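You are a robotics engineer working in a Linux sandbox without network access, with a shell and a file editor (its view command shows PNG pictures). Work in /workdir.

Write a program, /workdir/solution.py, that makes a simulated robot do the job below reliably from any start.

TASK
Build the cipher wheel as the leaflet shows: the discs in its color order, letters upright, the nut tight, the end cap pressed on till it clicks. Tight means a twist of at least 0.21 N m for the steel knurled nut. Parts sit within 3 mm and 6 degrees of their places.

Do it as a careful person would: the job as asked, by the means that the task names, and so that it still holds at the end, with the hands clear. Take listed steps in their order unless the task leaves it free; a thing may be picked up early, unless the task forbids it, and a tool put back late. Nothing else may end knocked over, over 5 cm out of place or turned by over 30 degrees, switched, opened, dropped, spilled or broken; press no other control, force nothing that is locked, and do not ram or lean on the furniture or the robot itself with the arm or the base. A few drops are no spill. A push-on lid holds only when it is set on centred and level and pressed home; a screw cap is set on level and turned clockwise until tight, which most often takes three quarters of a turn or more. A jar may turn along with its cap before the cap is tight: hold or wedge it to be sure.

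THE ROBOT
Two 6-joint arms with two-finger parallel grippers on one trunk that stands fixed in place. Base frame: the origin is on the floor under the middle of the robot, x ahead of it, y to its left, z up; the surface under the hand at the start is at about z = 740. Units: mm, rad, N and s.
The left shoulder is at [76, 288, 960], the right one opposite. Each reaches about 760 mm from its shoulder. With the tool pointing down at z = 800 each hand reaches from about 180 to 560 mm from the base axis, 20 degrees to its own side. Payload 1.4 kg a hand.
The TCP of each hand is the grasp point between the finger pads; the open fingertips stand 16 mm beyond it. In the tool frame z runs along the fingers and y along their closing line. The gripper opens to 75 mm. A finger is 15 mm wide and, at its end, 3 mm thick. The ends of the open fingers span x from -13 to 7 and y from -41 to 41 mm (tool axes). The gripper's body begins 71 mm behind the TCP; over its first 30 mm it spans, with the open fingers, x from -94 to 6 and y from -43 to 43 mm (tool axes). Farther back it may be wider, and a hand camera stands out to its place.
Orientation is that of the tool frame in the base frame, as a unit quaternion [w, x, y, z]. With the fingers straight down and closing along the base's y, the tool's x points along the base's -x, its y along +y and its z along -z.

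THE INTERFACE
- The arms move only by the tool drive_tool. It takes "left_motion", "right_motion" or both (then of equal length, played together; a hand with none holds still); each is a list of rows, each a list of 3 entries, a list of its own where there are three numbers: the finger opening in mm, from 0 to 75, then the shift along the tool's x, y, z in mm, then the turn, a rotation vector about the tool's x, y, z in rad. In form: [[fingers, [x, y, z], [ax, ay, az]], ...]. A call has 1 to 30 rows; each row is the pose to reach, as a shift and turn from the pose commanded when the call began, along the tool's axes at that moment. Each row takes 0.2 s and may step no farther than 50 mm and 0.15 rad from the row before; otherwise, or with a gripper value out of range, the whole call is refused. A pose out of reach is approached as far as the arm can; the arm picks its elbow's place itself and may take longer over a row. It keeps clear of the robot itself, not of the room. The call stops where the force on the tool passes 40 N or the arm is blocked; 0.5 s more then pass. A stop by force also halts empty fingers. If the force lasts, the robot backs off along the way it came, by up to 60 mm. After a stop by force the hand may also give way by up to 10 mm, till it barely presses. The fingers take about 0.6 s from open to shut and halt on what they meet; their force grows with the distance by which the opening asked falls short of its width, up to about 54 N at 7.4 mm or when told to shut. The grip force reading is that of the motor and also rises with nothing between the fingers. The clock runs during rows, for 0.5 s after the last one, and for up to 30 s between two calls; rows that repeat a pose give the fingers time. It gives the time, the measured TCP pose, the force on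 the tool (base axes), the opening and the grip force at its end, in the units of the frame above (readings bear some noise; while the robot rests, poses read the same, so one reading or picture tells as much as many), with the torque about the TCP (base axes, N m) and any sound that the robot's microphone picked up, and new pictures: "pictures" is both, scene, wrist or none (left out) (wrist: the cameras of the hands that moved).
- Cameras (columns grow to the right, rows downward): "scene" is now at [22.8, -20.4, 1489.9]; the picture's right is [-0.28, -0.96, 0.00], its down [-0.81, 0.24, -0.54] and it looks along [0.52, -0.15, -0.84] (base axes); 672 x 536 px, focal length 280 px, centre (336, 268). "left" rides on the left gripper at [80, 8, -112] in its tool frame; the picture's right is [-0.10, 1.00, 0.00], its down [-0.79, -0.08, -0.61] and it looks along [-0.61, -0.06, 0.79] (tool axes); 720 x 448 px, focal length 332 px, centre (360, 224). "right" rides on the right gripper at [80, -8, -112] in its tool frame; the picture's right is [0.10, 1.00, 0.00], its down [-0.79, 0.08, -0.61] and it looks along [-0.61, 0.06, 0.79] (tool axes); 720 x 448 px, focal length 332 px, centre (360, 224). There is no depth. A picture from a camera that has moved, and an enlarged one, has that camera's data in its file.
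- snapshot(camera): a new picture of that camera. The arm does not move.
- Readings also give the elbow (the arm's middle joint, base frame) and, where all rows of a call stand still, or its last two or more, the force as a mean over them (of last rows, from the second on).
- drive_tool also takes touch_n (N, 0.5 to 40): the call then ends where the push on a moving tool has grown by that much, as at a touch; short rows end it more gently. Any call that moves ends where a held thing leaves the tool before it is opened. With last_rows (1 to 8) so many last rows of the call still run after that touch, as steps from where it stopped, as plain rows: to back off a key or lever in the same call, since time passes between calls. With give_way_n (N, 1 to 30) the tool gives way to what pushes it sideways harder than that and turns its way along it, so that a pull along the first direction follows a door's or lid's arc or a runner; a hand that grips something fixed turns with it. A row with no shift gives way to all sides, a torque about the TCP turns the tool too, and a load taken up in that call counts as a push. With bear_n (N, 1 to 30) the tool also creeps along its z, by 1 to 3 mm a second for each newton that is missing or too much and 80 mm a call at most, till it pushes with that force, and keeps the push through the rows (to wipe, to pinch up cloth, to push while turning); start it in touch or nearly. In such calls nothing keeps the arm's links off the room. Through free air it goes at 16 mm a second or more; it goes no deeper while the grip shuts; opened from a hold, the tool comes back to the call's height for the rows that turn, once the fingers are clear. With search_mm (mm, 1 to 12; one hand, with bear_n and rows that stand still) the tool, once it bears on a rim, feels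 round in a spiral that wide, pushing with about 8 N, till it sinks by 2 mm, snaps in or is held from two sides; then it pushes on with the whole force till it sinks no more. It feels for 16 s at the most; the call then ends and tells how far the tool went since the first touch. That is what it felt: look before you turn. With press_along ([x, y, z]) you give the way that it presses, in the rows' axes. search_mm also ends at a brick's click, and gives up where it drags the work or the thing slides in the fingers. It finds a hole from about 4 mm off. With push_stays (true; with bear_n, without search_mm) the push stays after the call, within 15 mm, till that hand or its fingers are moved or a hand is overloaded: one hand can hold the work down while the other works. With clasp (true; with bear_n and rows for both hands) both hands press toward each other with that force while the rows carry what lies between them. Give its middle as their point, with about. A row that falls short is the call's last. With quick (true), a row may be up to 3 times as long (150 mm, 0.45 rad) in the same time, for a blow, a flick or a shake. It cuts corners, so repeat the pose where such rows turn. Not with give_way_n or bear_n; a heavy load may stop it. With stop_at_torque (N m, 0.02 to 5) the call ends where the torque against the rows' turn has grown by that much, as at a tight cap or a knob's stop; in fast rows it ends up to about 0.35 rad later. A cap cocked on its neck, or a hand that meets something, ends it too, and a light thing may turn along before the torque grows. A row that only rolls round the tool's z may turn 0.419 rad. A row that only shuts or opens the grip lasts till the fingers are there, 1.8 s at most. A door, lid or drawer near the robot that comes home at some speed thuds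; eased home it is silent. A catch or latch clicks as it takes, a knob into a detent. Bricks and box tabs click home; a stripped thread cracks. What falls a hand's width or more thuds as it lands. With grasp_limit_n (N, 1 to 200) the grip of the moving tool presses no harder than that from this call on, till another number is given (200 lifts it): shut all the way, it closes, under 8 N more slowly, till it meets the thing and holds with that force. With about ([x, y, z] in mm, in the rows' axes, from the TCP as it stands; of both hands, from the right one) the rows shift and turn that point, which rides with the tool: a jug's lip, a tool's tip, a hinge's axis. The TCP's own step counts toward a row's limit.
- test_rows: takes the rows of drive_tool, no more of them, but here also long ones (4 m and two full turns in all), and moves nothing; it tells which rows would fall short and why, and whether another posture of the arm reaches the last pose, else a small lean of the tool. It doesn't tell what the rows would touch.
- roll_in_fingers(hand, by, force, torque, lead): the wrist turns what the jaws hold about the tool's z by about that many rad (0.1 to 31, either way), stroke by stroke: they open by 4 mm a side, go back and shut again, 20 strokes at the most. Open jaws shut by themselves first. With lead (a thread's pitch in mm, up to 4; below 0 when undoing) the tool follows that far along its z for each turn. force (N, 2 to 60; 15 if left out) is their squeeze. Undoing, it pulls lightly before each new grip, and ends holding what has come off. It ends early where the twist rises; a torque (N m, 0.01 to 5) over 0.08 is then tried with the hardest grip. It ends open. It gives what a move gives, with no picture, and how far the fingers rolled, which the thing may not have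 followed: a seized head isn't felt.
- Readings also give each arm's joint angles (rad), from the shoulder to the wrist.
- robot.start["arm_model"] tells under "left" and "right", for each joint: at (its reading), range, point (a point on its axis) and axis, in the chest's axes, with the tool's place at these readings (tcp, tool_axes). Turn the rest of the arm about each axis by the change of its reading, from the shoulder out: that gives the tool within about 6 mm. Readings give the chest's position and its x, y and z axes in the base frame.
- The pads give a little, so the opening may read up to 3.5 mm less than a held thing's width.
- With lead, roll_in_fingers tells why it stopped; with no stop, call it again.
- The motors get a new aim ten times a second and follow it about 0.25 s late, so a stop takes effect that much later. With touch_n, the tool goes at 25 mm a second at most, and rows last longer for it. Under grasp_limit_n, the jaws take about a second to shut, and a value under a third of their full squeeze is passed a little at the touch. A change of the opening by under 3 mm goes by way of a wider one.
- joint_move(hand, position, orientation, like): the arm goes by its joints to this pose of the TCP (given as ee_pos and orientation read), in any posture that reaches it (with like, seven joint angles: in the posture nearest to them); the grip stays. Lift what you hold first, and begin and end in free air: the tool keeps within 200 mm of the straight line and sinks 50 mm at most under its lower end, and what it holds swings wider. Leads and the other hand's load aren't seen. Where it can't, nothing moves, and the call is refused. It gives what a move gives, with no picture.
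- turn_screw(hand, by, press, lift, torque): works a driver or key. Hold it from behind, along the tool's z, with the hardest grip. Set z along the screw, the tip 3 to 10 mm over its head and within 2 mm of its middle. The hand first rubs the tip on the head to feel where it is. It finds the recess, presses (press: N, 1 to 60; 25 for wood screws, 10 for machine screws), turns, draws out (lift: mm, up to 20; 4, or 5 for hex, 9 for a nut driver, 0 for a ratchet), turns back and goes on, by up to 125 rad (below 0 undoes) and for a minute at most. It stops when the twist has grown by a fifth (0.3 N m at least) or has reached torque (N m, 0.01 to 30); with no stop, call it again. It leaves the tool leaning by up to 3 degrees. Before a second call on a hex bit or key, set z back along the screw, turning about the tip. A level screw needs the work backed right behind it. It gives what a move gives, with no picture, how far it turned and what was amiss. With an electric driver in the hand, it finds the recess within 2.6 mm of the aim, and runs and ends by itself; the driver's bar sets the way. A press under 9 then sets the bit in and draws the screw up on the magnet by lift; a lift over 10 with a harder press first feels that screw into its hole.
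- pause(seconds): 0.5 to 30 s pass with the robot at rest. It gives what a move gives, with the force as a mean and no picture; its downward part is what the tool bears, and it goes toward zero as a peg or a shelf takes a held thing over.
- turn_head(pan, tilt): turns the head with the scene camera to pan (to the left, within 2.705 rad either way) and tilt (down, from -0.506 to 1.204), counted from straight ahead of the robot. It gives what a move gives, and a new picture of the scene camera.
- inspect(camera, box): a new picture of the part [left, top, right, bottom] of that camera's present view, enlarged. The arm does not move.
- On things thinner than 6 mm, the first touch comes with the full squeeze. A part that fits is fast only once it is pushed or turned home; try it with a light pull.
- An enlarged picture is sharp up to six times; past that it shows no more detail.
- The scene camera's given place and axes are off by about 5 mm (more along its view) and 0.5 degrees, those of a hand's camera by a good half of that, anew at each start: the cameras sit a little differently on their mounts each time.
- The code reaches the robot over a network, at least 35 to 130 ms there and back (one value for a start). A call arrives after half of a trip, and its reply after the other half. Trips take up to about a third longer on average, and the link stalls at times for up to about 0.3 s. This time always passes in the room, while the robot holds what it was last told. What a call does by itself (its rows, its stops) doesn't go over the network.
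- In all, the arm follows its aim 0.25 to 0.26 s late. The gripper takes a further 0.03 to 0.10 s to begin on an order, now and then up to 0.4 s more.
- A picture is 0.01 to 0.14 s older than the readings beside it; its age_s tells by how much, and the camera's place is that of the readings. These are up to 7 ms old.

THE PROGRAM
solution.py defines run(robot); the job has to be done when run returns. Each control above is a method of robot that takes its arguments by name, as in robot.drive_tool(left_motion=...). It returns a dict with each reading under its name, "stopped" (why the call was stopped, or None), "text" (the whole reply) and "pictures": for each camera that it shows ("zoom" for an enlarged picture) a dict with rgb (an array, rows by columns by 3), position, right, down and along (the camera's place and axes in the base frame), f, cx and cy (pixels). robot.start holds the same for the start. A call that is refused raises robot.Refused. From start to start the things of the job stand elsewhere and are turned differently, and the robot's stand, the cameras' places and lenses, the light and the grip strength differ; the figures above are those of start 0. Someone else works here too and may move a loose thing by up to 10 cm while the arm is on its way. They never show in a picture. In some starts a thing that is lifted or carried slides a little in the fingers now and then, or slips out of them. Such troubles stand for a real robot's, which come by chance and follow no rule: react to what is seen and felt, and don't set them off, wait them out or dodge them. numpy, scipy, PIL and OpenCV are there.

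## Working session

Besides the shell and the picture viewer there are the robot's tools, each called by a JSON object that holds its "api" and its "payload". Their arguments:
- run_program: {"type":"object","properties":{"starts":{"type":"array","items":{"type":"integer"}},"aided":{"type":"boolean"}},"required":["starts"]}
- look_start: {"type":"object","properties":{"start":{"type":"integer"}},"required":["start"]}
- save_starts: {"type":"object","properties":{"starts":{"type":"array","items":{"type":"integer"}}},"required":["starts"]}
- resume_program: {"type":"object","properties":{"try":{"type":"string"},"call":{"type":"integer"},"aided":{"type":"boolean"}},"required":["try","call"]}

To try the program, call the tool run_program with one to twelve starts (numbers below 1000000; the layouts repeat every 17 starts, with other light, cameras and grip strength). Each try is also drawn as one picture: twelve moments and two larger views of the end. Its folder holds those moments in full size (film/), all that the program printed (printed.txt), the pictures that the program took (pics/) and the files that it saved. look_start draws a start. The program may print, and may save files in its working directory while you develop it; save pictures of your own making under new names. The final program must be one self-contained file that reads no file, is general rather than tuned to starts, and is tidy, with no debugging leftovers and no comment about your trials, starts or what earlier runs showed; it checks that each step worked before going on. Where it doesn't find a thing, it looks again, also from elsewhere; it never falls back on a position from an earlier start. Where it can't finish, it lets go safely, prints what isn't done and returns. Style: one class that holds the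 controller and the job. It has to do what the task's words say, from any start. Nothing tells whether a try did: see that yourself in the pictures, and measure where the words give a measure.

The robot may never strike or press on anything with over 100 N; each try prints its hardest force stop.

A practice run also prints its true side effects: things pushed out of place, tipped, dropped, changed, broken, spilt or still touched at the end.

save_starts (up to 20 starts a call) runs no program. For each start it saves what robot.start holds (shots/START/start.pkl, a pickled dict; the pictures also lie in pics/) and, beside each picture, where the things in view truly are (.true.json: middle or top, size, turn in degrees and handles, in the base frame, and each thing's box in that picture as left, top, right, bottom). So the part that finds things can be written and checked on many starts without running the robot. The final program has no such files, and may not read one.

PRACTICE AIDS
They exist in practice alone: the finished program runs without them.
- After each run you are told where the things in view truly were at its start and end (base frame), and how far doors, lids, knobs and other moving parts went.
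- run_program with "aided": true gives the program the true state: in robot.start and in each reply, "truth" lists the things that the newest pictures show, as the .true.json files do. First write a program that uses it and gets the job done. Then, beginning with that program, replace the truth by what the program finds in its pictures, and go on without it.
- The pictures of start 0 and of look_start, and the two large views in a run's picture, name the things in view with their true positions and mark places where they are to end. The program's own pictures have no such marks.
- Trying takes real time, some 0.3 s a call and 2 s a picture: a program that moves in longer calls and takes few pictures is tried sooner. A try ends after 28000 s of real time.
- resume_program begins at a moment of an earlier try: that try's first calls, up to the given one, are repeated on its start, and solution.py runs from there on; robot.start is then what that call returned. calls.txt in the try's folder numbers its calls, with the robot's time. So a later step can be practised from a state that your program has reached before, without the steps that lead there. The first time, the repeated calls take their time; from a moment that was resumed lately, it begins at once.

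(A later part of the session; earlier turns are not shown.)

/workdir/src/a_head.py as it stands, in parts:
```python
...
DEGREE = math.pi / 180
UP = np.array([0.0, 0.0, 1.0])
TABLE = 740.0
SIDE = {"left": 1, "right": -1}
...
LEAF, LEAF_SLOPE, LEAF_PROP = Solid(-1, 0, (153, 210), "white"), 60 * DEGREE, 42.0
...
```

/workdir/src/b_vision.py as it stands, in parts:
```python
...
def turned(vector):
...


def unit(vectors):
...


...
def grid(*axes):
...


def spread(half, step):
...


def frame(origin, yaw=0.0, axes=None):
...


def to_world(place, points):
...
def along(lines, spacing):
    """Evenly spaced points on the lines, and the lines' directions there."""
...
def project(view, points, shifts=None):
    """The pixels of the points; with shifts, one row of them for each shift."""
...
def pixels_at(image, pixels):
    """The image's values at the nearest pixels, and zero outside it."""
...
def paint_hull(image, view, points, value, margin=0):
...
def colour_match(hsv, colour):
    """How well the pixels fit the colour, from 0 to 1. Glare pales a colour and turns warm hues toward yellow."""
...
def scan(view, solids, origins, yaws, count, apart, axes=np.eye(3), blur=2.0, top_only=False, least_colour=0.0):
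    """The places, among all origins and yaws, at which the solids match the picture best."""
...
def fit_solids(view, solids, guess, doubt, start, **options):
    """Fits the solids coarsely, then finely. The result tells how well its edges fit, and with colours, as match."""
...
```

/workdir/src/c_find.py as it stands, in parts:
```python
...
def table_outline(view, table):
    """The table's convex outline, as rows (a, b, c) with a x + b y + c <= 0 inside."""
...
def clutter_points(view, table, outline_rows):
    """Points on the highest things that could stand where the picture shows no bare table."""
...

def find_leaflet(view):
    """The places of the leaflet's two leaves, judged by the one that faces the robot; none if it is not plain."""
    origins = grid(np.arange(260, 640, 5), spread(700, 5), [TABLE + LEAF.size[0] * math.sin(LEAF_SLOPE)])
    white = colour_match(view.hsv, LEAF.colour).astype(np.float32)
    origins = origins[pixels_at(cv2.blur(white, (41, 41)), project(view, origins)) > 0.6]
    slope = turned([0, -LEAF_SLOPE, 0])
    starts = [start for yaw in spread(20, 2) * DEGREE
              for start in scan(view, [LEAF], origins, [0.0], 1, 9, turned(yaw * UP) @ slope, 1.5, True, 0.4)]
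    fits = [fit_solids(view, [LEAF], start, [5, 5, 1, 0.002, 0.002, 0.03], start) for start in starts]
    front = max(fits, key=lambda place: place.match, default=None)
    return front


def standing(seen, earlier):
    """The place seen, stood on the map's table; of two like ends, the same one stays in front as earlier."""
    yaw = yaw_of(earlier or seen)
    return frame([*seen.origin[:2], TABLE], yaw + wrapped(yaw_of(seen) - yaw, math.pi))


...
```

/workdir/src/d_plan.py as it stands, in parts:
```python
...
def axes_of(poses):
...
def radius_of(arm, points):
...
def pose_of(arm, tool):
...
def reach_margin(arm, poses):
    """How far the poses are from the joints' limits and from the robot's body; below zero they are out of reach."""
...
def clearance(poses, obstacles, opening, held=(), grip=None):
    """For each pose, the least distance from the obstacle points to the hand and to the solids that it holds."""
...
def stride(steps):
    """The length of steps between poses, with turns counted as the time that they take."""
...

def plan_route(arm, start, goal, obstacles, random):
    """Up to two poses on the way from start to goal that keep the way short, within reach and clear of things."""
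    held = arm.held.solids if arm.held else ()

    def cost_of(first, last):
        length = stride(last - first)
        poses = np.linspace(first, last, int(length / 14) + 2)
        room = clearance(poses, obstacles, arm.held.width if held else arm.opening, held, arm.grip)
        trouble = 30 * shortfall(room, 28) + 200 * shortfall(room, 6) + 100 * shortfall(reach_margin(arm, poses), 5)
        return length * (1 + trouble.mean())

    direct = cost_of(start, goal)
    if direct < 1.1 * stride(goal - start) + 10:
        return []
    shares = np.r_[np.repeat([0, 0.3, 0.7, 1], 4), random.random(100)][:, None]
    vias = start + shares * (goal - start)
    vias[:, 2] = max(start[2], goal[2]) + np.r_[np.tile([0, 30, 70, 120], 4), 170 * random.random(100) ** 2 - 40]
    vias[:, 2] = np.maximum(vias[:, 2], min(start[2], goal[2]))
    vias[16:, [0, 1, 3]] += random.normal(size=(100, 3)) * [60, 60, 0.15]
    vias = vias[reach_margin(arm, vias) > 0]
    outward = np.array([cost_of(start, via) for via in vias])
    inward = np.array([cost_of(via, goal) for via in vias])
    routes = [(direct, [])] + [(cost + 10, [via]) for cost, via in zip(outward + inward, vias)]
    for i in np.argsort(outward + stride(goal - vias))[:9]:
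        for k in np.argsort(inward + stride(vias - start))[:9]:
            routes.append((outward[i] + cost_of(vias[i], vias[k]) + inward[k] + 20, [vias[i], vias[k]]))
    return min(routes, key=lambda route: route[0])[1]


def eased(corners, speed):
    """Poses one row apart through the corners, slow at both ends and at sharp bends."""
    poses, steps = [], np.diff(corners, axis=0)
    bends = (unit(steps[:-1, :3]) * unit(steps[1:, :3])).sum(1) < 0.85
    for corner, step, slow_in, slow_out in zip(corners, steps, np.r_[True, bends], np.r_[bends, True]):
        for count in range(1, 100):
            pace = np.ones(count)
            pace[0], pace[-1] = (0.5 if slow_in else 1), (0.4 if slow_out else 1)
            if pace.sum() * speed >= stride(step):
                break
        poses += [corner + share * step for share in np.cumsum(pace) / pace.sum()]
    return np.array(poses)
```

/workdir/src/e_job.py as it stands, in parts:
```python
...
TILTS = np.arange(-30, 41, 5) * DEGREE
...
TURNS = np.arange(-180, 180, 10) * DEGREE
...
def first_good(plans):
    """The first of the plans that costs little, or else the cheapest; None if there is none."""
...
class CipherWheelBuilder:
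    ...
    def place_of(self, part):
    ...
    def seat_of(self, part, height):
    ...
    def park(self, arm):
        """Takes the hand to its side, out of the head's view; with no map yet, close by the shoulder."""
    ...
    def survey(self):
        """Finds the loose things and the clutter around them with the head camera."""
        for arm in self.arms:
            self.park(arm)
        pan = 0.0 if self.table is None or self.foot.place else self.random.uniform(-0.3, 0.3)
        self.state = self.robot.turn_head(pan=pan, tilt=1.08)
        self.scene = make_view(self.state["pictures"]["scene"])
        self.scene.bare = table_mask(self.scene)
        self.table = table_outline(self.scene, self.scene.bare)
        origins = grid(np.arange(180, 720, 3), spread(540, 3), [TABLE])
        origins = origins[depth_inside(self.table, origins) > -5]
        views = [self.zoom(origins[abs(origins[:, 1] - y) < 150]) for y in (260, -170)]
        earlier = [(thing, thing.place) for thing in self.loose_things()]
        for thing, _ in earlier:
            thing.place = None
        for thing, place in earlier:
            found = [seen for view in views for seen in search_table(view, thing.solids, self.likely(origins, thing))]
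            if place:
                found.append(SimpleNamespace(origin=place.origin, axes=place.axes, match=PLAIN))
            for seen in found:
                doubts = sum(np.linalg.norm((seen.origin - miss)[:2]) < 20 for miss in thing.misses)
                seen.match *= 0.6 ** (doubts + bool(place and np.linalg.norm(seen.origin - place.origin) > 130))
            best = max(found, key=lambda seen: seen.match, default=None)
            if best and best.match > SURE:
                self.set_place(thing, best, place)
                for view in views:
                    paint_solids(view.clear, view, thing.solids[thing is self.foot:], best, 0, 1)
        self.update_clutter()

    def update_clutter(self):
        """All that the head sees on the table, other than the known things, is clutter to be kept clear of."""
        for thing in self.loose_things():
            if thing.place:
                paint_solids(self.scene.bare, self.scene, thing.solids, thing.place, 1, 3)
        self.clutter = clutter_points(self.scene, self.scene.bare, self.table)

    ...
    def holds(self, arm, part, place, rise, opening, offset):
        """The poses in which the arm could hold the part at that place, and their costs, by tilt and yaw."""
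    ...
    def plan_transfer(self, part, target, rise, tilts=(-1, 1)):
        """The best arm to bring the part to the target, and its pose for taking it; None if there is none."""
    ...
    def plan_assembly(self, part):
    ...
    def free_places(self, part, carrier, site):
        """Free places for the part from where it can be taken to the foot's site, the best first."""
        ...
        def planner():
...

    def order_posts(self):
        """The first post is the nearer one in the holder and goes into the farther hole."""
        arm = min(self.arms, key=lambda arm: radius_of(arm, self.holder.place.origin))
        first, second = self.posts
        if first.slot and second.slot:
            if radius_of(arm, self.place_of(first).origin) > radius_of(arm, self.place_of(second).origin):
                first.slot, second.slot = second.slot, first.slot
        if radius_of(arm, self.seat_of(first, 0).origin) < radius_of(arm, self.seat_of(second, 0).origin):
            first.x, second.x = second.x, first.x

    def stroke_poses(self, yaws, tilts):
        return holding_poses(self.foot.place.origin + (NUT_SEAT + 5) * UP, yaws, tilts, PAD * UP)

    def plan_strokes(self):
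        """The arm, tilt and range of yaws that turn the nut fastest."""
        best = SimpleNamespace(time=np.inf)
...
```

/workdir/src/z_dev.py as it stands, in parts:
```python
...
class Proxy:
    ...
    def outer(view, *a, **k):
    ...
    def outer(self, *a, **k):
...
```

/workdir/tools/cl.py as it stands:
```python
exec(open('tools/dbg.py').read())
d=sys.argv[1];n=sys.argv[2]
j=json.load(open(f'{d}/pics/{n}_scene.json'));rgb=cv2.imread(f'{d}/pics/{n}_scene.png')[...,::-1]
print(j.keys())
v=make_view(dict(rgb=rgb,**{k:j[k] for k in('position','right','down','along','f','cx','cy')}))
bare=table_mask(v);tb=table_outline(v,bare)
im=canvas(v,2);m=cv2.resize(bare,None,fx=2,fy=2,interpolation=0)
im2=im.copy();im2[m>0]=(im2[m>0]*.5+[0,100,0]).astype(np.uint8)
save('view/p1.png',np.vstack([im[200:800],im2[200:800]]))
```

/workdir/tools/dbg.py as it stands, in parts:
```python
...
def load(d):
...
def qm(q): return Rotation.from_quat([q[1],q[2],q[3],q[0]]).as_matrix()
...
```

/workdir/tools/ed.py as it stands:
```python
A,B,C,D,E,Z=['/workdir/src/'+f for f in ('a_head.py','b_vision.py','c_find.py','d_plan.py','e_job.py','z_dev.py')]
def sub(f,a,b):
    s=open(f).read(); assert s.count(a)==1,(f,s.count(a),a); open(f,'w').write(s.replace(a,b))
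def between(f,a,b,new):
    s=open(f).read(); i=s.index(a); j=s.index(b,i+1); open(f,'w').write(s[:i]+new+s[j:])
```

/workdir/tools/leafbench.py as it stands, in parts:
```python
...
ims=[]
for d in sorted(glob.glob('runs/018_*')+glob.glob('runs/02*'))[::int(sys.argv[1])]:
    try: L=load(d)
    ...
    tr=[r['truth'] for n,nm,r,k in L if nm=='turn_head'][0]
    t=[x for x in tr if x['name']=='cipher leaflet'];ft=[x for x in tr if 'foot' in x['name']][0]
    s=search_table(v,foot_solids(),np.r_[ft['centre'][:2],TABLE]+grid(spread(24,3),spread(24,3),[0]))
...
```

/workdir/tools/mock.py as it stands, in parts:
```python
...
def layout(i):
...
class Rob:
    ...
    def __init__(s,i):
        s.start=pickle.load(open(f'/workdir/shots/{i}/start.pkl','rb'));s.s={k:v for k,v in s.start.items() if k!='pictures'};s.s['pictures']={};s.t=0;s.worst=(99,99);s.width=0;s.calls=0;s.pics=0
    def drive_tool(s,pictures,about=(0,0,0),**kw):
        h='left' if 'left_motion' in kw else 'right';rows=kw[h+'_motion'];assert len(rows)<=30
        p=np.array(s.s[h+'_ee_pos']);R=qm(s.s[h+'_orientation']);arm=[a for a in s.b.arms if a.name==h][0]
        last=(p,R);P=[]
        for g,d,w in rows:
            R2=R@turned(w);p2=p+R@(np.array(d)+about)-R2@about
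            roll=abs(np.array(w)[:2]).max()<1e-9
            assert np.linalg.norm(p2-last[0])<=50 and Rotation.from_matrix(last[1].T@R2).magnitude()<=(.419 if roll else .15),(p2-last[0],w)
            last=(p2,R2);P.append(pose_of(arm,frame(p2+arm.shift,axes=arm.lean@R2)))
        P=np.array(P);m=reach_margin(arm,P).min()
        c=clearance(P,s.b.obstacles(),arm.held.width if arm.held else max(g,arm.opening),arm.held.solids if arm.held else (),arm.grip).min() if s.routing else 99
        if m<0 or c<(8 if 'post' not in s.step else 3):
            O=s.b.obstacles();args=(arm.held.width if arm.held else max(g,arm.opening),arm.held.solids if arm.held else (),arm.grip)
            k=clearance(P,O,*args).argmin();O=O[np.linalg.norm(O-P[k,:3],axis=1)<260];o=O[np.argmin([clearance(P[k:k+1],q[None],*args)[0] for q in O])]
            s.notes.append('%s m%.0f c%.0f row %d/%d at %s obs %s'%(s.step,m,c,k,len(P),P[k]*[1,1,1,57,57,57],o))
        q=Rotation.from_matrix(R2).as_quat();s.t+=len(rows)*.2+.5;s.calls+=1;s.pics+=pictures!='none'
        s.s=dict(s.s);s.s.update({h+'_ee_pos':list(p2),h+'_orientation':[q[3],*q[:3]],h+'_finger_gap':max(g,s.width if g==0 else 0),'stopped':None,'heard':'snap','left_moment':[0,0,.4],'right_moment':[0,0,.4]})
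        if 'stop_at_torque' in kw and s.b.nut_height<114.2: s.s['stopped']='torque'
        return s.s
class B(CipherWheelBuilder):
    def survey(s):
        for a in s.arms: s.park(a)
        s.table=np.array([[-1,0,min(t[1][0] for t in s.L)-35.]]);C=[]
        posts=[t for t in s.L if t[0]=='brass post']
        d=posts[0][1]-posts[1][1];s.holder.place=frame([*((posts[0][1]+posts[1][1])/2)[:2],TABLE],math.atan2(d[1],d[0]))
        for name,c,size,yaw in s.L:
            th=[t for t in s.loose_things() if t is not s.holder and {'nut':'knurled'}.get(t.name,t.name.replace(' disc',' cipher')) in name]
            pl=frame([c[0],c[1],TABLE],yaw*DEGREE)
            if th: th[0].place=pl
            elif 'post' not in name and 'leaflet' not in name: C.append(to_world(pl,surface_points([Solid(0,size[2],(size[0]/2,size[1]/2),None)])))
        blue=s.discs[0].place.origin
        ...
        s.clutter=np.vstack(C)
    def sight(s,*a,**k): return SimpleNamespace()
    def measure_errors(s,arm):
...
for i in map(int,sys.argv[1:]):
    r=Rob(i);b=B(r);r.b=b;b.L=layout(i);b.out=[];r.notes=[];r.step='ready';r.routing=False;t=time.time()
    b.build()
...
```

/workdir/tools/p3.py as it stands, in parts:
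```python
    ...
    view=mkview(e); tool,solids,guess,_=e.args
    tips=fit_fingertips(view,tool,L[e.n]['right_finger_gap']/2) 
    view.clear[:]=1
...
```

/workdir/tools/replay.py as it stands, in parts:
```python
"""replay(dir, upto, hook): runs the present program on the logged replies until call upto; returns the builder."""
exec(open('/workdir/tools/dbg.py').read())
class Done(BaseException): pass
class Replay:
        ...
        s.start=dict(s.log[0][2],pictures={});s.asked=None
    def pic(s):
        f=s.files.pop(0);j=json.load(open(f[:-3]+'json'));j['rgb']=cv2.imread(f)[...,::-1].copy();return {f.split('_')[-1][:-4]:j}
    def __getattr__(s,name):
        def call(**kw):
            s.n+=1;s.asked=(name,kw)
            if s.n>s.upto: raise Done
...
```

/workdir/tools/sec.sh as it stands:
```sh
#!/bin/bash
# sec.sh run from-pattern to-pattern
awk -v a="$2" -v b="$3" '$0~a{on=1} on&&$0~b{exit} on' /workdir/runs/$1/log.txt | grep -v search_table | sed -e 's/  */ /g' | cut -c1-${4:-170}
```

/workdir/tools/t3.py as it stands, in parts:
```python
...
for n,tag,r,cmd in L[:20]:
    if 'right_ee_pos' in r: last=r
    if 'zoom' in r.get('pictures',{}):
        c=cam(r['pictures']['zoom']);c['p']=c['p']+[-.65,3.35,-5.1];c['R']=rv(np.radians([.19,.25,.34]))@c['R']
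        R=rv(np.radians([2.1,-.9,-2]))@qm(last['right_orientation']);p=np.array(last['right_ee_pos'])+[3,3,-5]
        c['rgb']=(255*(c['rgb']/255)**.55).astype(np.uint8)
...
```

```bash
cd /workdir && python3 - <<'E'
exec(open('tools/ed.py').read())
between(C,"def find_leaflet(view):","def standing(seen",'''def leaflet_points(view):
    """Points all over the leaflet, which is found by its printed leaf; none if that is not plain to see."""
    rise, half_length = LEAF.size[0] * math.sin(LEAF_SLOPE), LEAF.size[1] + 5
    origins = grid(np.arange(260, 640, 5), spread(700, 5), [TABLE + rise])
    white = cv2.blur(colour_match(view.hsv, LEAF.colour).astype(np.float32), (41, 41))
    origins = origins[pixels_at(white, project(view, origins)) > 0.6]
    slopes = turned(np.outer(spread(20, 2) * DEGREE, UP)) @ turned([0, -LEAF_SLOPE, 0])
    starts = [start for axes in slopes for start in scan(view, [LEAF], origins, [0.0], 1, 9, axes, 1.5, True, 0.4)]
    fits = [fit_solids(view, [LEAF], start, [5, 5, 1, 0.002, 0.002, 0.03], start) for start in starts]
    leaf = max(fits, key=lambda place: place.match, default=None)
    if leaf is None or leaf.match < 0.45:
        return np.zeros((0, 3))
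    front, ridge = to_world(leaf, np.outer([-1, 1], [LEAF.size[0], 0, 0]))
    prop = ridge - 2 * rise * UP + LEAF_PROP * unit(leaf.axes[:, 0] * [1, 1, 0])
    profile = np.vstack([ridge, along([np.array([front, ridge, prop, front])], 10)[0]])
    return (profile[:, None] + np.outer(np.linspace(-half_length, half_length, 44), leaf.axes[:, 1])).reshape(-1, 3)


''')
sub(E,'''        self.table = table_outline(self.scene, self.scene.bare)
''','''        self.table = table_outline(self.scene, self.scene.bare)
        self.scene.leaflet = leaflet_points(self.scene)
        if len(self.scene.leaflet):
            paint_hull(self.scene.bare, self.scene, self.scene.leaflet, 1, 4)
''')
sub(E,"self.clutter = clutter_points(self.scene, self.scene.bare, self.table)","self.clutter = np.vstack([self.scene.leaflet, clutter_points(self.scene, self.scene.bare, self.table)])")
between(D,"    direct = cost_of(start, goal)\n","def eased(",'''    routes = [(cost_of(start, goal), [])]
    if routes[0][0] < 1.1 * stride(goal - start) + 10:
        return []
    for scatter in (60, 90, 120):
        vias = route_points(start, goal, scatter, random)
        vias = vias[reach_margin(arm, vias) > 0]
        outward = np.array([cost_of(start, via) for via in vias])
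        inward = np.array([cost_of(via, goal) for via in vias])
        routes += [(cost + 10, [via]) for cost, via in zip(outward + inward, vias)]
        for i, k in product(np.argsort(outward + stride(goal - vias))[:9], np.argsort(inward + stride(vias - start))[:9]):
            routes.append((outward[i] + cost_of(vias[i], vias[k]) + inward[k] + 20, [vias[i], vias[k]]))
        cost, best = min(routes, key=lambda route: route[0])
        if cost < 2 * stride(goal - start) + 600:
            break
    return best


''')
sub(D,"def plan_route(arm",'''def route_points(start, goal, scatter, random):
    """Poses to pass through: straight above the way, scattered about it, and backed out of both its ends."""
    shares = np.r_[np.repeat([0, 0.3, 0.7, 1], 4), random.random(100)][:, None]
    vias = start + shares * (goal - start)
    vias[:, 2] = max(start[2], goal[2]) + np.r_[np.tile([0, 30, 70, 120], 4), 170 * random.random(100) ** 2 - 40]
    vias[:, 2] = np.maximum(vias[:, 2], min(start[2], goal[2]))
    vias[16:, [0, 1, 3]] += random.normal(size=(100, 3)) * [scatter, scatter, scatter / 400]
    return np.vstack([vias] + [end - np.r_[back * axes_of(end)[:, 2], 0, 0, 0] for end in (start, goal) for back in (50, 110)])


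def plan_route(arm''')
between(E,"    def order_posts(self):","    def stroke_poses",'''    def order_posts(self):
        """The first post is the one that is easier to take, and goes into the farther hole."""
        first, second = self.posts
        arm = min(self.arms, key=lambda arm: radius_of(arm, self.holder.place.origin))
        if radius_of(arm, self.seat_of(first, 0).origin) < radius_of(arm, self.seat_of(second, 0).origin):
            first.x, second.x = second.x, first.x
        if first.slot and second.slot:
            costs = {}
            for _ in range(2):
                first.slot, second.slot = second.slot, first.slot
                plan = self.plan_assembly(first)
                costs[first.slot] = plan.cost if plan else np.inf
            first.slot, second.slot = sorted(costs, key=costs.get)

''')
s=open('tools/mock.py').read()
i=s.index("    def survey(s):");j=s.index("    def sight(")
s=s[:i]+'''    def survey(s):
        if s.table is None: super().survey()
        for a in s.arms: s.park(a)
'''+s[j:]
s=s.replace("    def drive_tool(s,pictures","""    def pic(s):
        f=s.files.pop(0);j=json.load(open(f[:-3]+'json'));j['rgb']=cv2.imread(f)[...,::-1].copy();return dict(s.s,pictures={f.split('_')[-1][:-4]:j})
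    def turn_head(s,**k): return s.pic()
    inspect=turn_head
    def drive_tool(s,pictures""")
s=s.replace("s.start=pickle.load(open(f'/workdir/shots/{i}/start.pkl','rb'));","d=[d for d in sorted(glob.glob('/workdir/runs/018_*')+glob.glob('/workdir/runs/02[12]_*')) if int(d.split('start')[-1])%17==i][-1];s.files=[f for f in sorted(glob.glob(d+'/pics/*.png')) if '/000' not in f];s.start=dict(load(d)[0][2],pictures={});")
s=s.replace("b.L=layout(i);","")
open('tools/mock.py','w').write(s)
E
(timeout 570 python3 tools/mock.py 0 2 4 6 8 10 12 14 16 > /tmp/m0.txt 2>&1 &  timeout 570 python3 tools/mock.py 1 3 5 7 9 11 13 15 > /tmp/m1.txt 2>&1; wait); cat /tmp/m0.txt /tmp/m1.txt | grep -v 'is built' | cut -c1-700
```

```text
0 sim 390 calls 204 pics 96 cpu 48 site [ 562. -114.]->[420. -30.] red:R0/1 foo:R20/3 blu:R10/1 yel:L20/2 red:R10/1 whi:R25/33 pur:L20/4 ora:R10/3 tea:L15/4 fir:R5/2 sec:R5/3 bri:R0/3 nut:R-10/8 turn r0 199 end:R10/2 ['white disc m119 c3 row 1/3 at [ 426. -302.  804.  -80.   25.    0.] obs [ 453. -357.  900.]', 'white disc m23 c7 row 0/18 at [ 426. -297.  800.  -80.   25.    0.] obs [ 453. -357.  900.]']
2 sim 465 calls 211 pics 96 cpu 74 site [542. -37.]->[430. -30.] whi:R15/3 foo:R25/3 blu:R10/1 yel:L20/2 red:L20/2 whi:R15/2 pur:L25/6 ora:R20/8 tea:L20/5 fir:R20/5 sec:R25/10 bri:R0/395 nut:L20/3 turn r5 200 end:L20/3 ['bridge m37 c-13 row 17/19 at [ 375. -229.  802.   -2.   -0.    0.] obs [ 452. -264.  900.]', 'bridge m32 c2 row 0/16 at [ 378. -216.  796.   -1.   -0.    0.] obs [ 472. -264.  934.]']
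4 sim 338 calls 178 pics 88 cpu 45 site [403.  97.]->[403.  97.] blu:L-5/4 yel:L5/0 red:L5/0 whi:L25/3 pur:L0/2 ora:L5/2 tea:L-5/4 fir:L20/3 sec:R20/3 bri:L-5/9 nut:L0/0 turn l0 200 end:L0/1 []
6 sim 427 calls 197 pics 92 cpu 42 site [523.  -7.]->[450.  10.] foo:R25/4 blu:R20/2 yel:L15/2 red:L15/1 whi:L20/2 pur:L15/3 ora:R20/8 tea:L15/4 fir:R20/7 sec:R15/4 bri:L15/9 nut:L-10/9 turn l10 200 end:L15/2 ['orange disc m100 c4 row 3/5 at [ 453. -208.  804.   10.   20.   -0.] obs [ 516. -266.  888.]']
8 sim 416 calls 251 pics 112 cpu 44 site [554. -41.]->[420. -20.] bri:R5/1 foo:R25/4 blu:R15/1 yel:L15/2 red:R10/1 whi:R10/1 pur:L25/7 ora:R10/3 tea:R15/3 fir:R20/4 sec:R25/5 bri:R0/3 nut:L15/2 turn r0 70 end:L15/2 []
10 sim 418 calls 212 pics 96 cpu 48 site [494.  -7.]->[410. -20.] bri:L0/2 foo:L20/2 blu:R10/1 yel:L15/2 red:L15/1 whi:R-5/3 pur:L15/4 ora:R10/3 tea:L15/4 fir:R10/2 sec:R15/2 bri:L15/5 nut:L25/3 turn r0 200 end:L15/3 []
12 sim 414 calls 191 pics 92 cpu 45 site [420.  18.]->[420.  18.] blu:L10/1 yel:L10/1 red:L-10/7 whi:L-20/24 whi:L10/1 pur:L10/2 ora:L10/3 tea:L10/3 fir:R15/4 sec:R-5/55 bri:L10/4 nut:L-5/3 turn l5 200 end:L-5/3 ['second post m10 c2 row 8/10 at [ 393. -163.  890.   19.   -5.    0.] obs [ 403. -205.  947.]']
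14 sim 397 calls 205 pics 96 cpu 41 site [619. -11.]->[430. -50.] bri:L0/1 foo:R40/9 blu:R5/1 yel:L20/3 red:L20/2 whi:R15/2 pur:L20/4 ora:R10/3 tea:L20/5 fir:R20/5 sec:R20/8 bri:L20/6 nut:L25/3 turn r0 200 end:R25/7 []
16 sim 406 calls 189 pics 89 cpu 38 site [454.   2.]->[454.   2.] blu:R20/3 yel:L15/2 red:L15/2 whi:R20/3 pur:L15/4 ora:L15/4 tea:L15/4 fir:R20/5 sec:R0/7 bri:L-5/5 nut:L15/2 turn l15 170 end:L20/3 []
1 sim 345 calls 183 pics 88 cpu 45 site [360. 104.]->[360. 104.] blu:L10/1 yel:L5/0 red:L-5/2 whi:L5/1 pur:L5/2 ora:L0/2 tea:L5/2 fir:L15/2 sec:R10/3 bri:L-5/5 nut:L0/0 turn l0 200 end:L0/1 []
3 sim 393 calls 242 pics 112 cpu 44 site [570.  45.]->[490. 160.] tea:L5/1 foo:L30/4 blu:L25/3 yel:L10/1 red:L15/2 whi:R20/2 whi:L10/1 pur:L10/2 ora:L25/18 tea:L10/3 fir:L15/2 sec:L20/3 bri:L10/3 nut:L15/1 turn l0 85 end:L10/1 ['orange disc m17 c7 row 15/17 at [ 451. -101.  804.  -40.   25.    0.] obs [459. -32. 853.]']
5 sim 337 calls 179 pics 88 cpu 44 site [393.  12.]->[393.  12.] blu:R20/3 yel:L5/1 red:L5/0 whi:L15/1 pur:L5/2 ora:L5/2 tea:L5/2 fir:R15/3 sec:R-5/9 bri:R10/3 nut:L5/1 turn l0 200 end:L5/1 ['blue disc m7 c5 row 14/17 at [ 354. -132.  813.  -10.   20.    0.] obs [ 398. -217.  908.]']
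7 sim 430 calls 251 pics 111 cpu 49 site [475.   6.]->[410.  10.] bri:L0/1 foo:L15/1 blu:R25/4 yel:L10/1 red:L10/1 whi:R10/1 pur:L25/7 ora:R10/4 tea:L10/3 fir:R25/5 sec:R25/4 bri:L10/4 nut:L20/2 turn l0 75 end:L10/1 []
9 sim 391 calls 233 pics 107 cpu 66 site [476.  -3.]->[410.  10.] foo:R15/2 blu:R-5/3 yel:L10/1 red:L10/1 whi:L25/12 pur:L10/2 ora:L10/3 tea:L10/3 fir:R15/3 sec:R10/2 bri:L10/4 nut:L-10/18 turn l0 75 end:L10/1 ['ready m7 c-2 row 5/19 at [ 199.  374. 1020.   40.    2.    0.] obs [ 180.  410. 1016.]', 'ready m7 c-12 row 17/18 at [158. 439. 950.  55.  -0.   0.] obs [ 180.  430. 1028.]', 'yellow disc m11 c-3 row 4/18 at [ 216.  441. 1018.   56.    2.    0.] obs [ 180.  460. 1028.]', 'white disc m23 c7 row 9/11 at [ 342. -169.  804.  -90.   25.    0.] obs [ 398. -229.  907.]', 'first post m1 c-12 row 17/18 at [158. 439. 950.  55.  -0.   0.] obs [ 180.  430. 1028.]', 'bridge m3 c-6 row 0/18 at [15
11 sim 350 calls 181 pics 88 cpu 47 site [390. -46.]->[390. -46.] blu:R-5/3 yel:R10/1 red:R10/1 whi:R0/1 pur:L15/3 ora:R5/3 tea:L15/4 fir:R0/1 sec:R10/2 bri:R0/3 nut:R-5/2 turn r0 200 end:R0/3 []
13 sim 408 calls 252 pics 115 cpu 40 site [573.  63.]->[440.  50.] blu:L5/1 yel:L0/0 foo:L30/4 blu:L10/1 yel:L10/1 red:L10/1 whi:L20/3 pur:L15/3 ora:L10/3 tea:L10/3 fir:R25/7 sec:R30/5 bri:L25/14 nut:L10/1 turn l0 75 end:L15/2 []
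15 sim 413 calls 186 pics 88 cpu 48 site [434. -18.]->[434. -18.] blu:R0/2 yel:L15/2 red:R10/1 whi:R15/1 pur:L15/4 ora:L15/4 tea:L15/4 fir:R5/2 sec:R0/2 bri:R-5/5 nut:R10/1 turn r5 199 end:L15/3 ['ready m9 c7 row 0/19 at [158. 439. 967.  55.  -0.   0.] obs [ 200.  530. 1028.]', 'ready m6 c5 row 16/18 at [158. 439. 961.  55.  -0.   0.] obs [ 200.  530. 1028.]', 'yellow disc m19 c5 row 0/18 at [158. 439. 963.  55.  -0.   0.] obs [ 200.  530. 1028.]', 'red disc m6 c5 row 16/17 at [158. 439. 950.  55.   0.  -0.] obs [ 200.  530. 1016.]', 'purple disc m12 c7 row 0/18 at [158. 439. 967.  55.   0.   0.] obs [ 200.  530. 1028.]', 'end cap m20 c7 row 0/18 at [158. 439. 967.  55.  -0.   0.] obs [ 200.
```

```bash
cd /workdir && bash tools/sec.sh 022_start46 '== add first' 'peek' 150; bash tools/sec.sh 021_start36 '== add bridge' 'peek' 150; python3 - <<'E'
exec(open('/workdir/tools/dbg.py').read())
for d in sorted(glob.glob('runs/018_*')+glob.glob('runs/02*')):
    try: L=load(d)
    except Exception: continue
    seq=[(n,tuple(t['centre'][:2]),t['yaw']) for n,nm,r,k in L for t in r.get('truth') or [] if t['name']=='cipher leaflet']
    ch=[(b[0],np.subtract(b[1],a[1]),b[2]-a[2]) for a,b in zip(seq,seq[1:]) if abs(np.subtract(a[1],b[1])).max()>1 or abs(a[2]-b[2])>1]
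    if ch: print(d,int(d.split('start')[-1])%17,ch)
E
```

```text
166 448.6 == add bridge
166 448.6 plan right cost 37.2 tilt 5 take yaw -2
167 455.6 drive r 16 [ 398.1 -224.7 805.6] gap 45.0 F [-1.1, 1.9, 0.4] M [-0.11, 0.0, 0.05] 
167 455.6 locate maple m 0.79 q 0.94 d [ 2.9 -5.4 -4. ] yaw -0.7 lean [-0.3 0.1] 0.3s
167 455.6 - grasp right bridge
168 457.0 drive r 2 [ 401.4 -230.4 774.6] gap 45.0 F [-0.6, 1.2, 0.7] M [-0.06, 0.0, 0.0] 
169 458.8 drive r 6 {'touch_n': 4} [ 401.4 -231.7 756.4] gap 45.0 F [0.6, 1.2, 1.2] M [-0.05, 0.01, 0.01] TOUCH row 6 
169 458.8 locate maple m 0.71 q 0.82 d [-0.1 0.6 -0.4] yaw -0.1 lean [0.2 0.8] 0.2s
170 460.3 drive r 2 [ 400.3 -230.5 757.9] gap 23.3 F [2.1, 0.3, 0.7] M [0.02, -0.03, -0.01] 
171 461.7 drive r 4 [ 400.1 -231. 785.2] gap 23.3 F [0.0, 0.9, -1.6] M [0.01, 0.02, -0.02] 
171 461.7 fit_held m 0.62 q 0.80 d [ 0.6 -0.1 -0.2] rot [ 0.2 0. -0.1] 0.3s
171 461.7 put yaw (-21, 3.2)
runs/021_start36 2 [(167, array([ 0., -4.]), 0.0), (168, array([ 0., -5.]), 0.0)]
runs/023_start2010 4 [(11, array([-35., -87.]), 3.0)]
runs/024_start55 4 [(142, array([20., 33.]), -5.0), (152, array([24., -2.]), -5.0), (228, array([-39., -31.]), 1.0)]
runs/024_start63 12 [(11, array([-15., -43.]), 0.0)]
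runs/024_start67 16 [(196, array([11.,  4.]), -3.0)]
runs/025_start3004 12 [(19, array([0., 4.]), -3.0), (29, array([-27., -55.]), 6.0)]
```

```bash
cd /workdir && cat > tools/leafhit.py <<'E'
exec(open('/workdir/tools/dbg.py').read())
def card(t):
    prof=along([np.array([[-96.5,0,0],[56.5,0,265],[96.5,0,0.]])],6)[0]
    P=(prof[:,None]+np.outer(np.linspace(-210,210,71),[0,1,0])).reshape(-1,3)
    return to_world(frame([*t['centre'][:2],TABLE],(t['yaw']+90)*DEGREE),P)
for d in sys.argv[1:]:
    L=load('runs/'+d);t=None;prev=L[0][2];out=[]
    arms={h:SimpleNamespace(name=h,side=s,shift=np.zeros(3),lean=np.eye(3)) for h,s in SIDE.items()}
    t=next((x for n,nm,r,k in L for x in r.get('truth') or [] if x['name']=='cipher leaflet'),None)
    if not t: continue
    for n,nm,r,k in L[1:]:
        if nm=='drive_tool' and 'right_motion' in k:
            T=frame(prev['right_ee_pos'],axes=qm(prev['right_orientation']))
            P=np.array([pose_of(arms['right'],T)]+[pose_of(arms['right'],frame(T.origin+T.axes@x[1],axes=T.axes@turned(x[2]))) for x in k['right_motion']])
            P=np.vstack([np.linspace(a,b,3) for a,b in zip(P,P[1:])])
            c=clearance(P,card(t),prev['right_finger_gap'] )
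            if c.min()<4: out.append('n%d c%.0f@%s'%(n,c.min(),(P[c.argmin()]*[1,1,1,57,57,57])[:5].round().astype(int)))
        for x in r.get('truth') or []:
            if x['name']=='cipher leaflet':
                if abs(np.subtract(x['centre'],t['centre'])).max()>1: out.append('MOVED n%d %s'%(n,np.subtract(x['centre'],t['centre'])[:2]))
                t=x
        prev=r
    if out: print(d,int(d.split('start')[-1])%17,'; '.join(out)[:600])
E
python3 tools/leafhit.py $(cd runs; ls -d 02[1-5]_*)
```

```text
Traceback (most recent call last):
  File "/workdir/tools/leafhit.py", line 13, in <module>
    T=frame(prev['right_ee_pos'],axes=qm(prev['right_orientation']))
            ~~~~^^^^^^^^^^^^^^^^
KeyError: 'right_ee_pos'
```

```bash
cd /workdir && sed -i "s/^        prev=r$/        if 'right_ee_pos' in r: prev=r/" tools/leafhit.py && python3 tools/leafhit.py $(cd runs; ls -d 02[1-5]_*)
```

```text
021_start36 2 n167 c-6@[ 398 -225  806   -4    6]; MOVED n167 [ 0. -4.]; n168 c-9@[ 401 -231  774   -4    6]; MOVED n168 [ 0. -5.]; n169 c-6@[ 401 -230  775   -4    6]; n170 c-5@[ 401 -232  756   -4    6]; n171 c-2@[ 400 -230  758   -4    6]; n172 c-2@[ 400 -231  785   -4    6]
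021_start40 6 n85 c-12@[ 455 -205  809  132  -10]; n86 c-11@[ 456 -203  808  132  -10]; n87 c-10@[ 457 -203  776  132  -10]; n88 c-7@[ 456 -204  757  132  -10]; n89 c-10@[ 458 -200  788  132  -10]; n90 c-9@[ 458 -200  786  132  -10]
022_start39 5 n110 c-0@[ 428 -166  893    1   15]; n111 c2@[ 427 -164  894    1   15]; n112 c3@[ 424 -162  858    1   14]
022_start48 14 n123 c-6@[ 563 -267  891   -7   19]
022_start49 15 n139 c1@[ 453 -196  900   67    3]; n140 c2@[ 454 -209  878   69    3]; n141 c-2@[ 454 -209  841   69    3]; n142 c-2@[ 454 -208  841   69    3]; n143 c-3@[ 454 -208  844   69    3]; n144 c1@[ 454 -208  871   69    3]
022_start51 0 n179 c-6@[ 511 -302  893  -42    4]; n180 c-8@[ 512 -303  877  -42    4]; n181 c-11@[ 513 -303  840  -42    4]; n182 c-11@[ 512 -302  840  -42    4]; n183 c-10@[ 512 -302  843  -42    4]; n184 c-7@[ 512 -301  870  -42    4]
023_start2010 4 n11 c-0@[ 340 -119  964    9    7]; MOVED n11 [-35. -87.]
023_start2011 5 n16 c0@[ 425 -163  894  -10   15]; n17 c0@[ 427 -163  892  -10   15]; n18 c-0@[ 425 -161  839  -10   15]; n19 c-0@[ 424 -161  840  -10   15]; n21 c4@[ 424 -160  870   -9   14]
024_start55 4 n138 c-2@[ 362 -134 1010   22    7]; MOVED n142 [20. 33.]; n149 c-11@[397 -87 944  13   2]; n150 c-9@[ 398 -105  962   13    3]; n151 c-8@[ 398 -104  962   13    3]; n152 c-4@[ 401 -102  988   13    4]; MOVED n152 [24. -2.]; n228 c-3@[ 417 -159  995   63    8]; MOVED n228 [-39. -31.]
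024_start56 5 n153 c-13@[ 429 -165  921   -9   15]; n154 c-1@[ 430 -166  891   -9   15]; n155 c-1@[ 430 -165  892   -9   15]; n156 c0@[ 424 -162  849   -9   15]; n157 c1@[ 423 -161  845   -9   15]; n158 c3@[ 424 -162  844   -9   15]
024_start57 6 n108 c-22@[ 454 -204  838  132   -5]; n109 c-20@[ 455 -204  805  132   -5]; n110 c-19@[ 458 -202  777  132   -5]; n111 c-17@[ 458 -203  756  132   -5]; n112 c-18@[ 458 -201  787  132   -5]; n113 c-18@[ 457 -201  786  132   -5]
024_start63 12 n11 c-3@[ 310 -158  944    8    0]; MOVED n11 [-15. -43.]
024_start67 16 n111 c-9@[ 441 -224  927   -5   24]; n112 c3@[ 477 -227  880   -5   25]; n114 c3@[ 481 -228  846   -4   25]; n176 c3@[ 403 -211  918   13    0]; n177 c3@[ 404 -213  917   13    0]; n194 c-2@[ 372 -211  933   -1    0]; MOVED n196 [11.  4.]; n212 c4@[ 401 -193  918   -7    0]; n230 c4@[ 401 -193  918   -7    0]; n231 c3@[ 402 -195  920   -7    0]; n247 c2@[ 403 -184  918  -17    0]; n248 c1@[ 403 -184  919  -17    0]
024_start70 2 n21 c-19@[ 500 -184  788  122    2]; n22 c-19@[ 500 -184  788  122    2]; n23 c-18@[ 500 -186  758  122    1]; n24 c-20@[ 500 -185  793  122    1]; n25 c-20@[ 500 -184  800  122    1]
025_start3002 10 n50 c-26@[ 506 -228  875  105   -9]
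025_start3004 12 n16 c-2@[ 356 -229 1008  -62   23]; n17 c-2@[ 362 -213  994  -66   26]; n18 c-3@[ 362 -214  994  -66   26]; n19 c2@[ 366 -211 1019  -66   26]; MOVED n19 [0. 4.]; n23 c-0@[ 385 -161  899  -80   29]; n24 c-0@[ 390 -161  881  -80   30]; n25 c-6@[ 389 -176  850  -79   36]; n26 c-8@[ 389 -187  847  -78   40]; n27 c0@[ 390 -192  898  -78   42]; n28 c0@[ 391 -189  898  -78   41]; n29 c-9@[ 369 -218  958  -74   34]; MOVED n29 [-27. -55.]; n34 c-14@[ 388 -167  890   77    0]; n35 c-13@[ 389 -169  876   79    0]; n36 c-16@[ 389 -170  845   79    0]; n37 c-16@[ 390 -169  845   79    0]; n38 c-16@[ 389 -1
```

```bash
cd /workdir && python3 - <<'E'
exec(open('tools/ed.py').read())
between(E,"    def plan_transfer(self, part, target, rise","    def free_places",'''    def plan_transfer(self, part, target, rise, tilts=(-1, 1)):
        """The best arm to bring the part to the target, and its pose for taking it; None if there is none.

        The tool keeps its tilt, which must suit the target; only a post can be swung in the fingers on the way.
        """
        best, askew = SimpleNamespace(cost=np.inf), (TILTS < tilts[0]) | (TILTS > tilts[1])
        for arm, offset in product(self.arms, part.offsets):
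            poses, take = self.holds(arm, part, self.place_of(part), part.rise, part.opening, offset)
            _, put = self.holds(arm, part, target, rise, part.width + 12, offset)
            put[askew] = put[~askew].min() + 12 if part in self.posts else np.inf
            costs = take[:, :, None] + put[:, None, :] + 0.5 * arm.parked + math.sqrt(2 * abs(offset))
            if part is self.foot:
                costs[:, ~np.eye(len(TURNS), dtype=bool)] = np.inf
            choice = np.unravel_index(costs.argmin(), costs.shape)[:2]
            if costs.min() < best.cost:
                best = SimpleNamespace(cost=costs.min(), arm=arm, take=poses[choice], take_cost=take[choice], offset=offset)
        return best if best.cost < np.inf else None

    def plan_relay(self, part, site):
        carrier = min(self.arms, key=lambda arm: radius_of(arm, part.place.origin))
        return first_good(self.plan_transfer(part, target, part.rise) for target in self.free_places(part, carrier, site))

    def plan_assembly(self, part):
        """The plan for taking the part straight to the foot; None if it is better moved to a handier place first."""
        plan = self.plan_transfer(part, self.seat_of(part, part.lowest), part.fall, (-11 * DEGREE, part.tilt))
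        detour = plan and plan.take_cost > 12 and part not in self.posts and self.plan_relay(part, self.foot.place)
        return None if detour and detour.cost + 5 < plan.take_cost else plan

''')
between(E,"        def planner():\n            carrier","        if arm is None:\n            raise RuntimeError(f\"the {part.name} is out of reach",'''        arm = self.take(part, partial(self.plan_relay, part, site))
''')
E
(timeout 570 python3 tools/mock.py 0 2 12 > /tmp/m0.txt 2>&1 &  timeout 570 python3 tools/mock.py 3 5 9 > /tmp/m1.txt 2>&1; wait); cat /tmp/m0.txt /tmp/m1.txt | grep -v 'is built' | cut -c1-500; python3 tools/cl.py runs/021_start43 005
```

```text
0 sim 401 calls 211 pics 100 cpu 77 site [ 562. -114.]->[420. -30.] red:R0/1 foo:R20/3 blu:R10/1 yel:L20/2 red:R10/1 whi:R35/6 whi:R10/1 pur:L20/4 ora:R10/3 tea:L15/4 fir:R5/2 sec:R5/3 bri:R0/3 nut:R-10/8 turn r0 199 end:R10/2 []
2 sim 463 calls 211 pics 96 cpu 101 site [542. -37.]->[430. -30.] whi:R15/3 foo:R25/3 blu:R10/1 yel:L20/2 red:L20/2 whi:R15/2 pur:L25/6 ora:R20/8 tea:L20/5 fir:R20/5 sec:R25/10 bri:R0/395 nut:L20/3 turn r5 200 end:L20/3 ['bridge m17 c-13 row 14/16 at [ 375. -229.  802.   -2.   -0.    0.] obs [ 452. -264.  900.]', 'bridge m15 c1 row 0/13 at [ 380. -215.  798.   -2.    0.    0.] obs [ 472. -264.  934.]']
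Traceback (most recent call last):
  File "/workdir/tools/mock.py", line 72, in <module>
    b.build()
    ~~~~~~~^^
  File "/workdir/src/e_job.py", line 944, in build
    while steps and self.attempt(*steps[0], TRIES):
                    ~~~~~~~~~~~~^^^^^^^^^^^^^^^^^^
  File "/workdir/src/e_job.py", line 932, in attempt
    action()
    ~~~~~~^^
  File "/workdir/tools/mock.py", line 55, in add
    def add(s,part): s.robot.step=part.name;super().add(part)
                                            ~~~~~~~~~~~^^^^^^
  File "/workdir/src/e_job.py", line 795, in add
    (arm, plan), self.heard = self.fetch(part), ""
                              ~~~~~~~~~~^^^^^^
  File "/workdir/src/e_job.py", line 777, in fetch
    self.rehang(arm)
    ~~~~~~~~~~~^^^^^
  File "/workdir/src/e_job.py", line 593, in rehang
    view, tool = self.plain_hand_view(arm)
                 ~~~~~~~~~~~~~~~~~~~~^^^^^
  File "/workdir/src/e_job.py", line 267, in plain_hand_view
    pictures.update(self.robot.snapshot(camera=arm.name)["pictures"])
                    ^^^^^^^^^^^^^^^^^^^
AttributeError: 'Rob' object has no attribute 'snapshot'
3 sim 415 calls 254 pics 116 cpu 78 site [570.  45.]->[490. 160.] tea:L5/1 foo:L30/4 blu:L25/3 yel:L10/1 red:L15/2 whi:R20/2 whi:L10/1 pur:L10/2 ora:R10/2 ora:L10/3 tea:L10/3 fir:L15/2 sec:L20/3 bri:L10/3 nut:L15/1 turn l0 85 end:L10/1 []
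5 sim 337 calls 179 pics 88 cpu 63 site [393.  12.]->[393.  12.] blu:R20/3 yel:L5/1 red:L5/0 whi:L15/1 pur:L5/2 ora:L5/2 tea:L5/2 fir:R15/3 sec:R-5/9 bri:R10/3 nut:L5/1 turn l0 200 end:L5/1 ['blue disc m7 c5 row 14/17 at [ 354. -132.  813.  -10.   20.    0.] obs [ 398. -217.  908.]']
9 sim 392 calls 234 pics 107 cpu 106 site [476.  -3.]->[410.  10.] foo:R15/2 blu:R-5/3 yel:L10/1 red:L10/1 whi:L25/12 pur:L10/2 ora:L10/3 tea:L10/3 fir:R15/3 sec:R10/2 bri:L10/4 nut:L-10/18 turn l0 75 end:L10/1 ['ready m7 c-2 row 5/19 at [ 199.  374. 1020.   40.    2.    0.] obs [ 180.  410. 1016.]', 'ready m7 c-12 row 17/18 at [158. 439. 950.  55.  -0.   0.] obs [ 180.  430. 1028.]', 'yellow disc m11 c-3 row 4/18 at [ 216.  441. 1018.   56.    2.    0.] obs [ 180.  460. 1028.]', 'white disc m23Traceback (most recent call last):
  File "/workdir/tools/cl.py", line 3, in <module>
    j=json.load(open(f'{d}/pics/{n}_scene.json'));rgb=cv2.imread(f'{d}/pics/{n}_scene.png')[...,::-1]
                ~~~~^^^^^^^^^^^^^^^^^^^^^^^^^^^^
FileNotFoundError: [Errno 2] No such file or directory: 'runs/021_start43/pics/005_scene.json'
```

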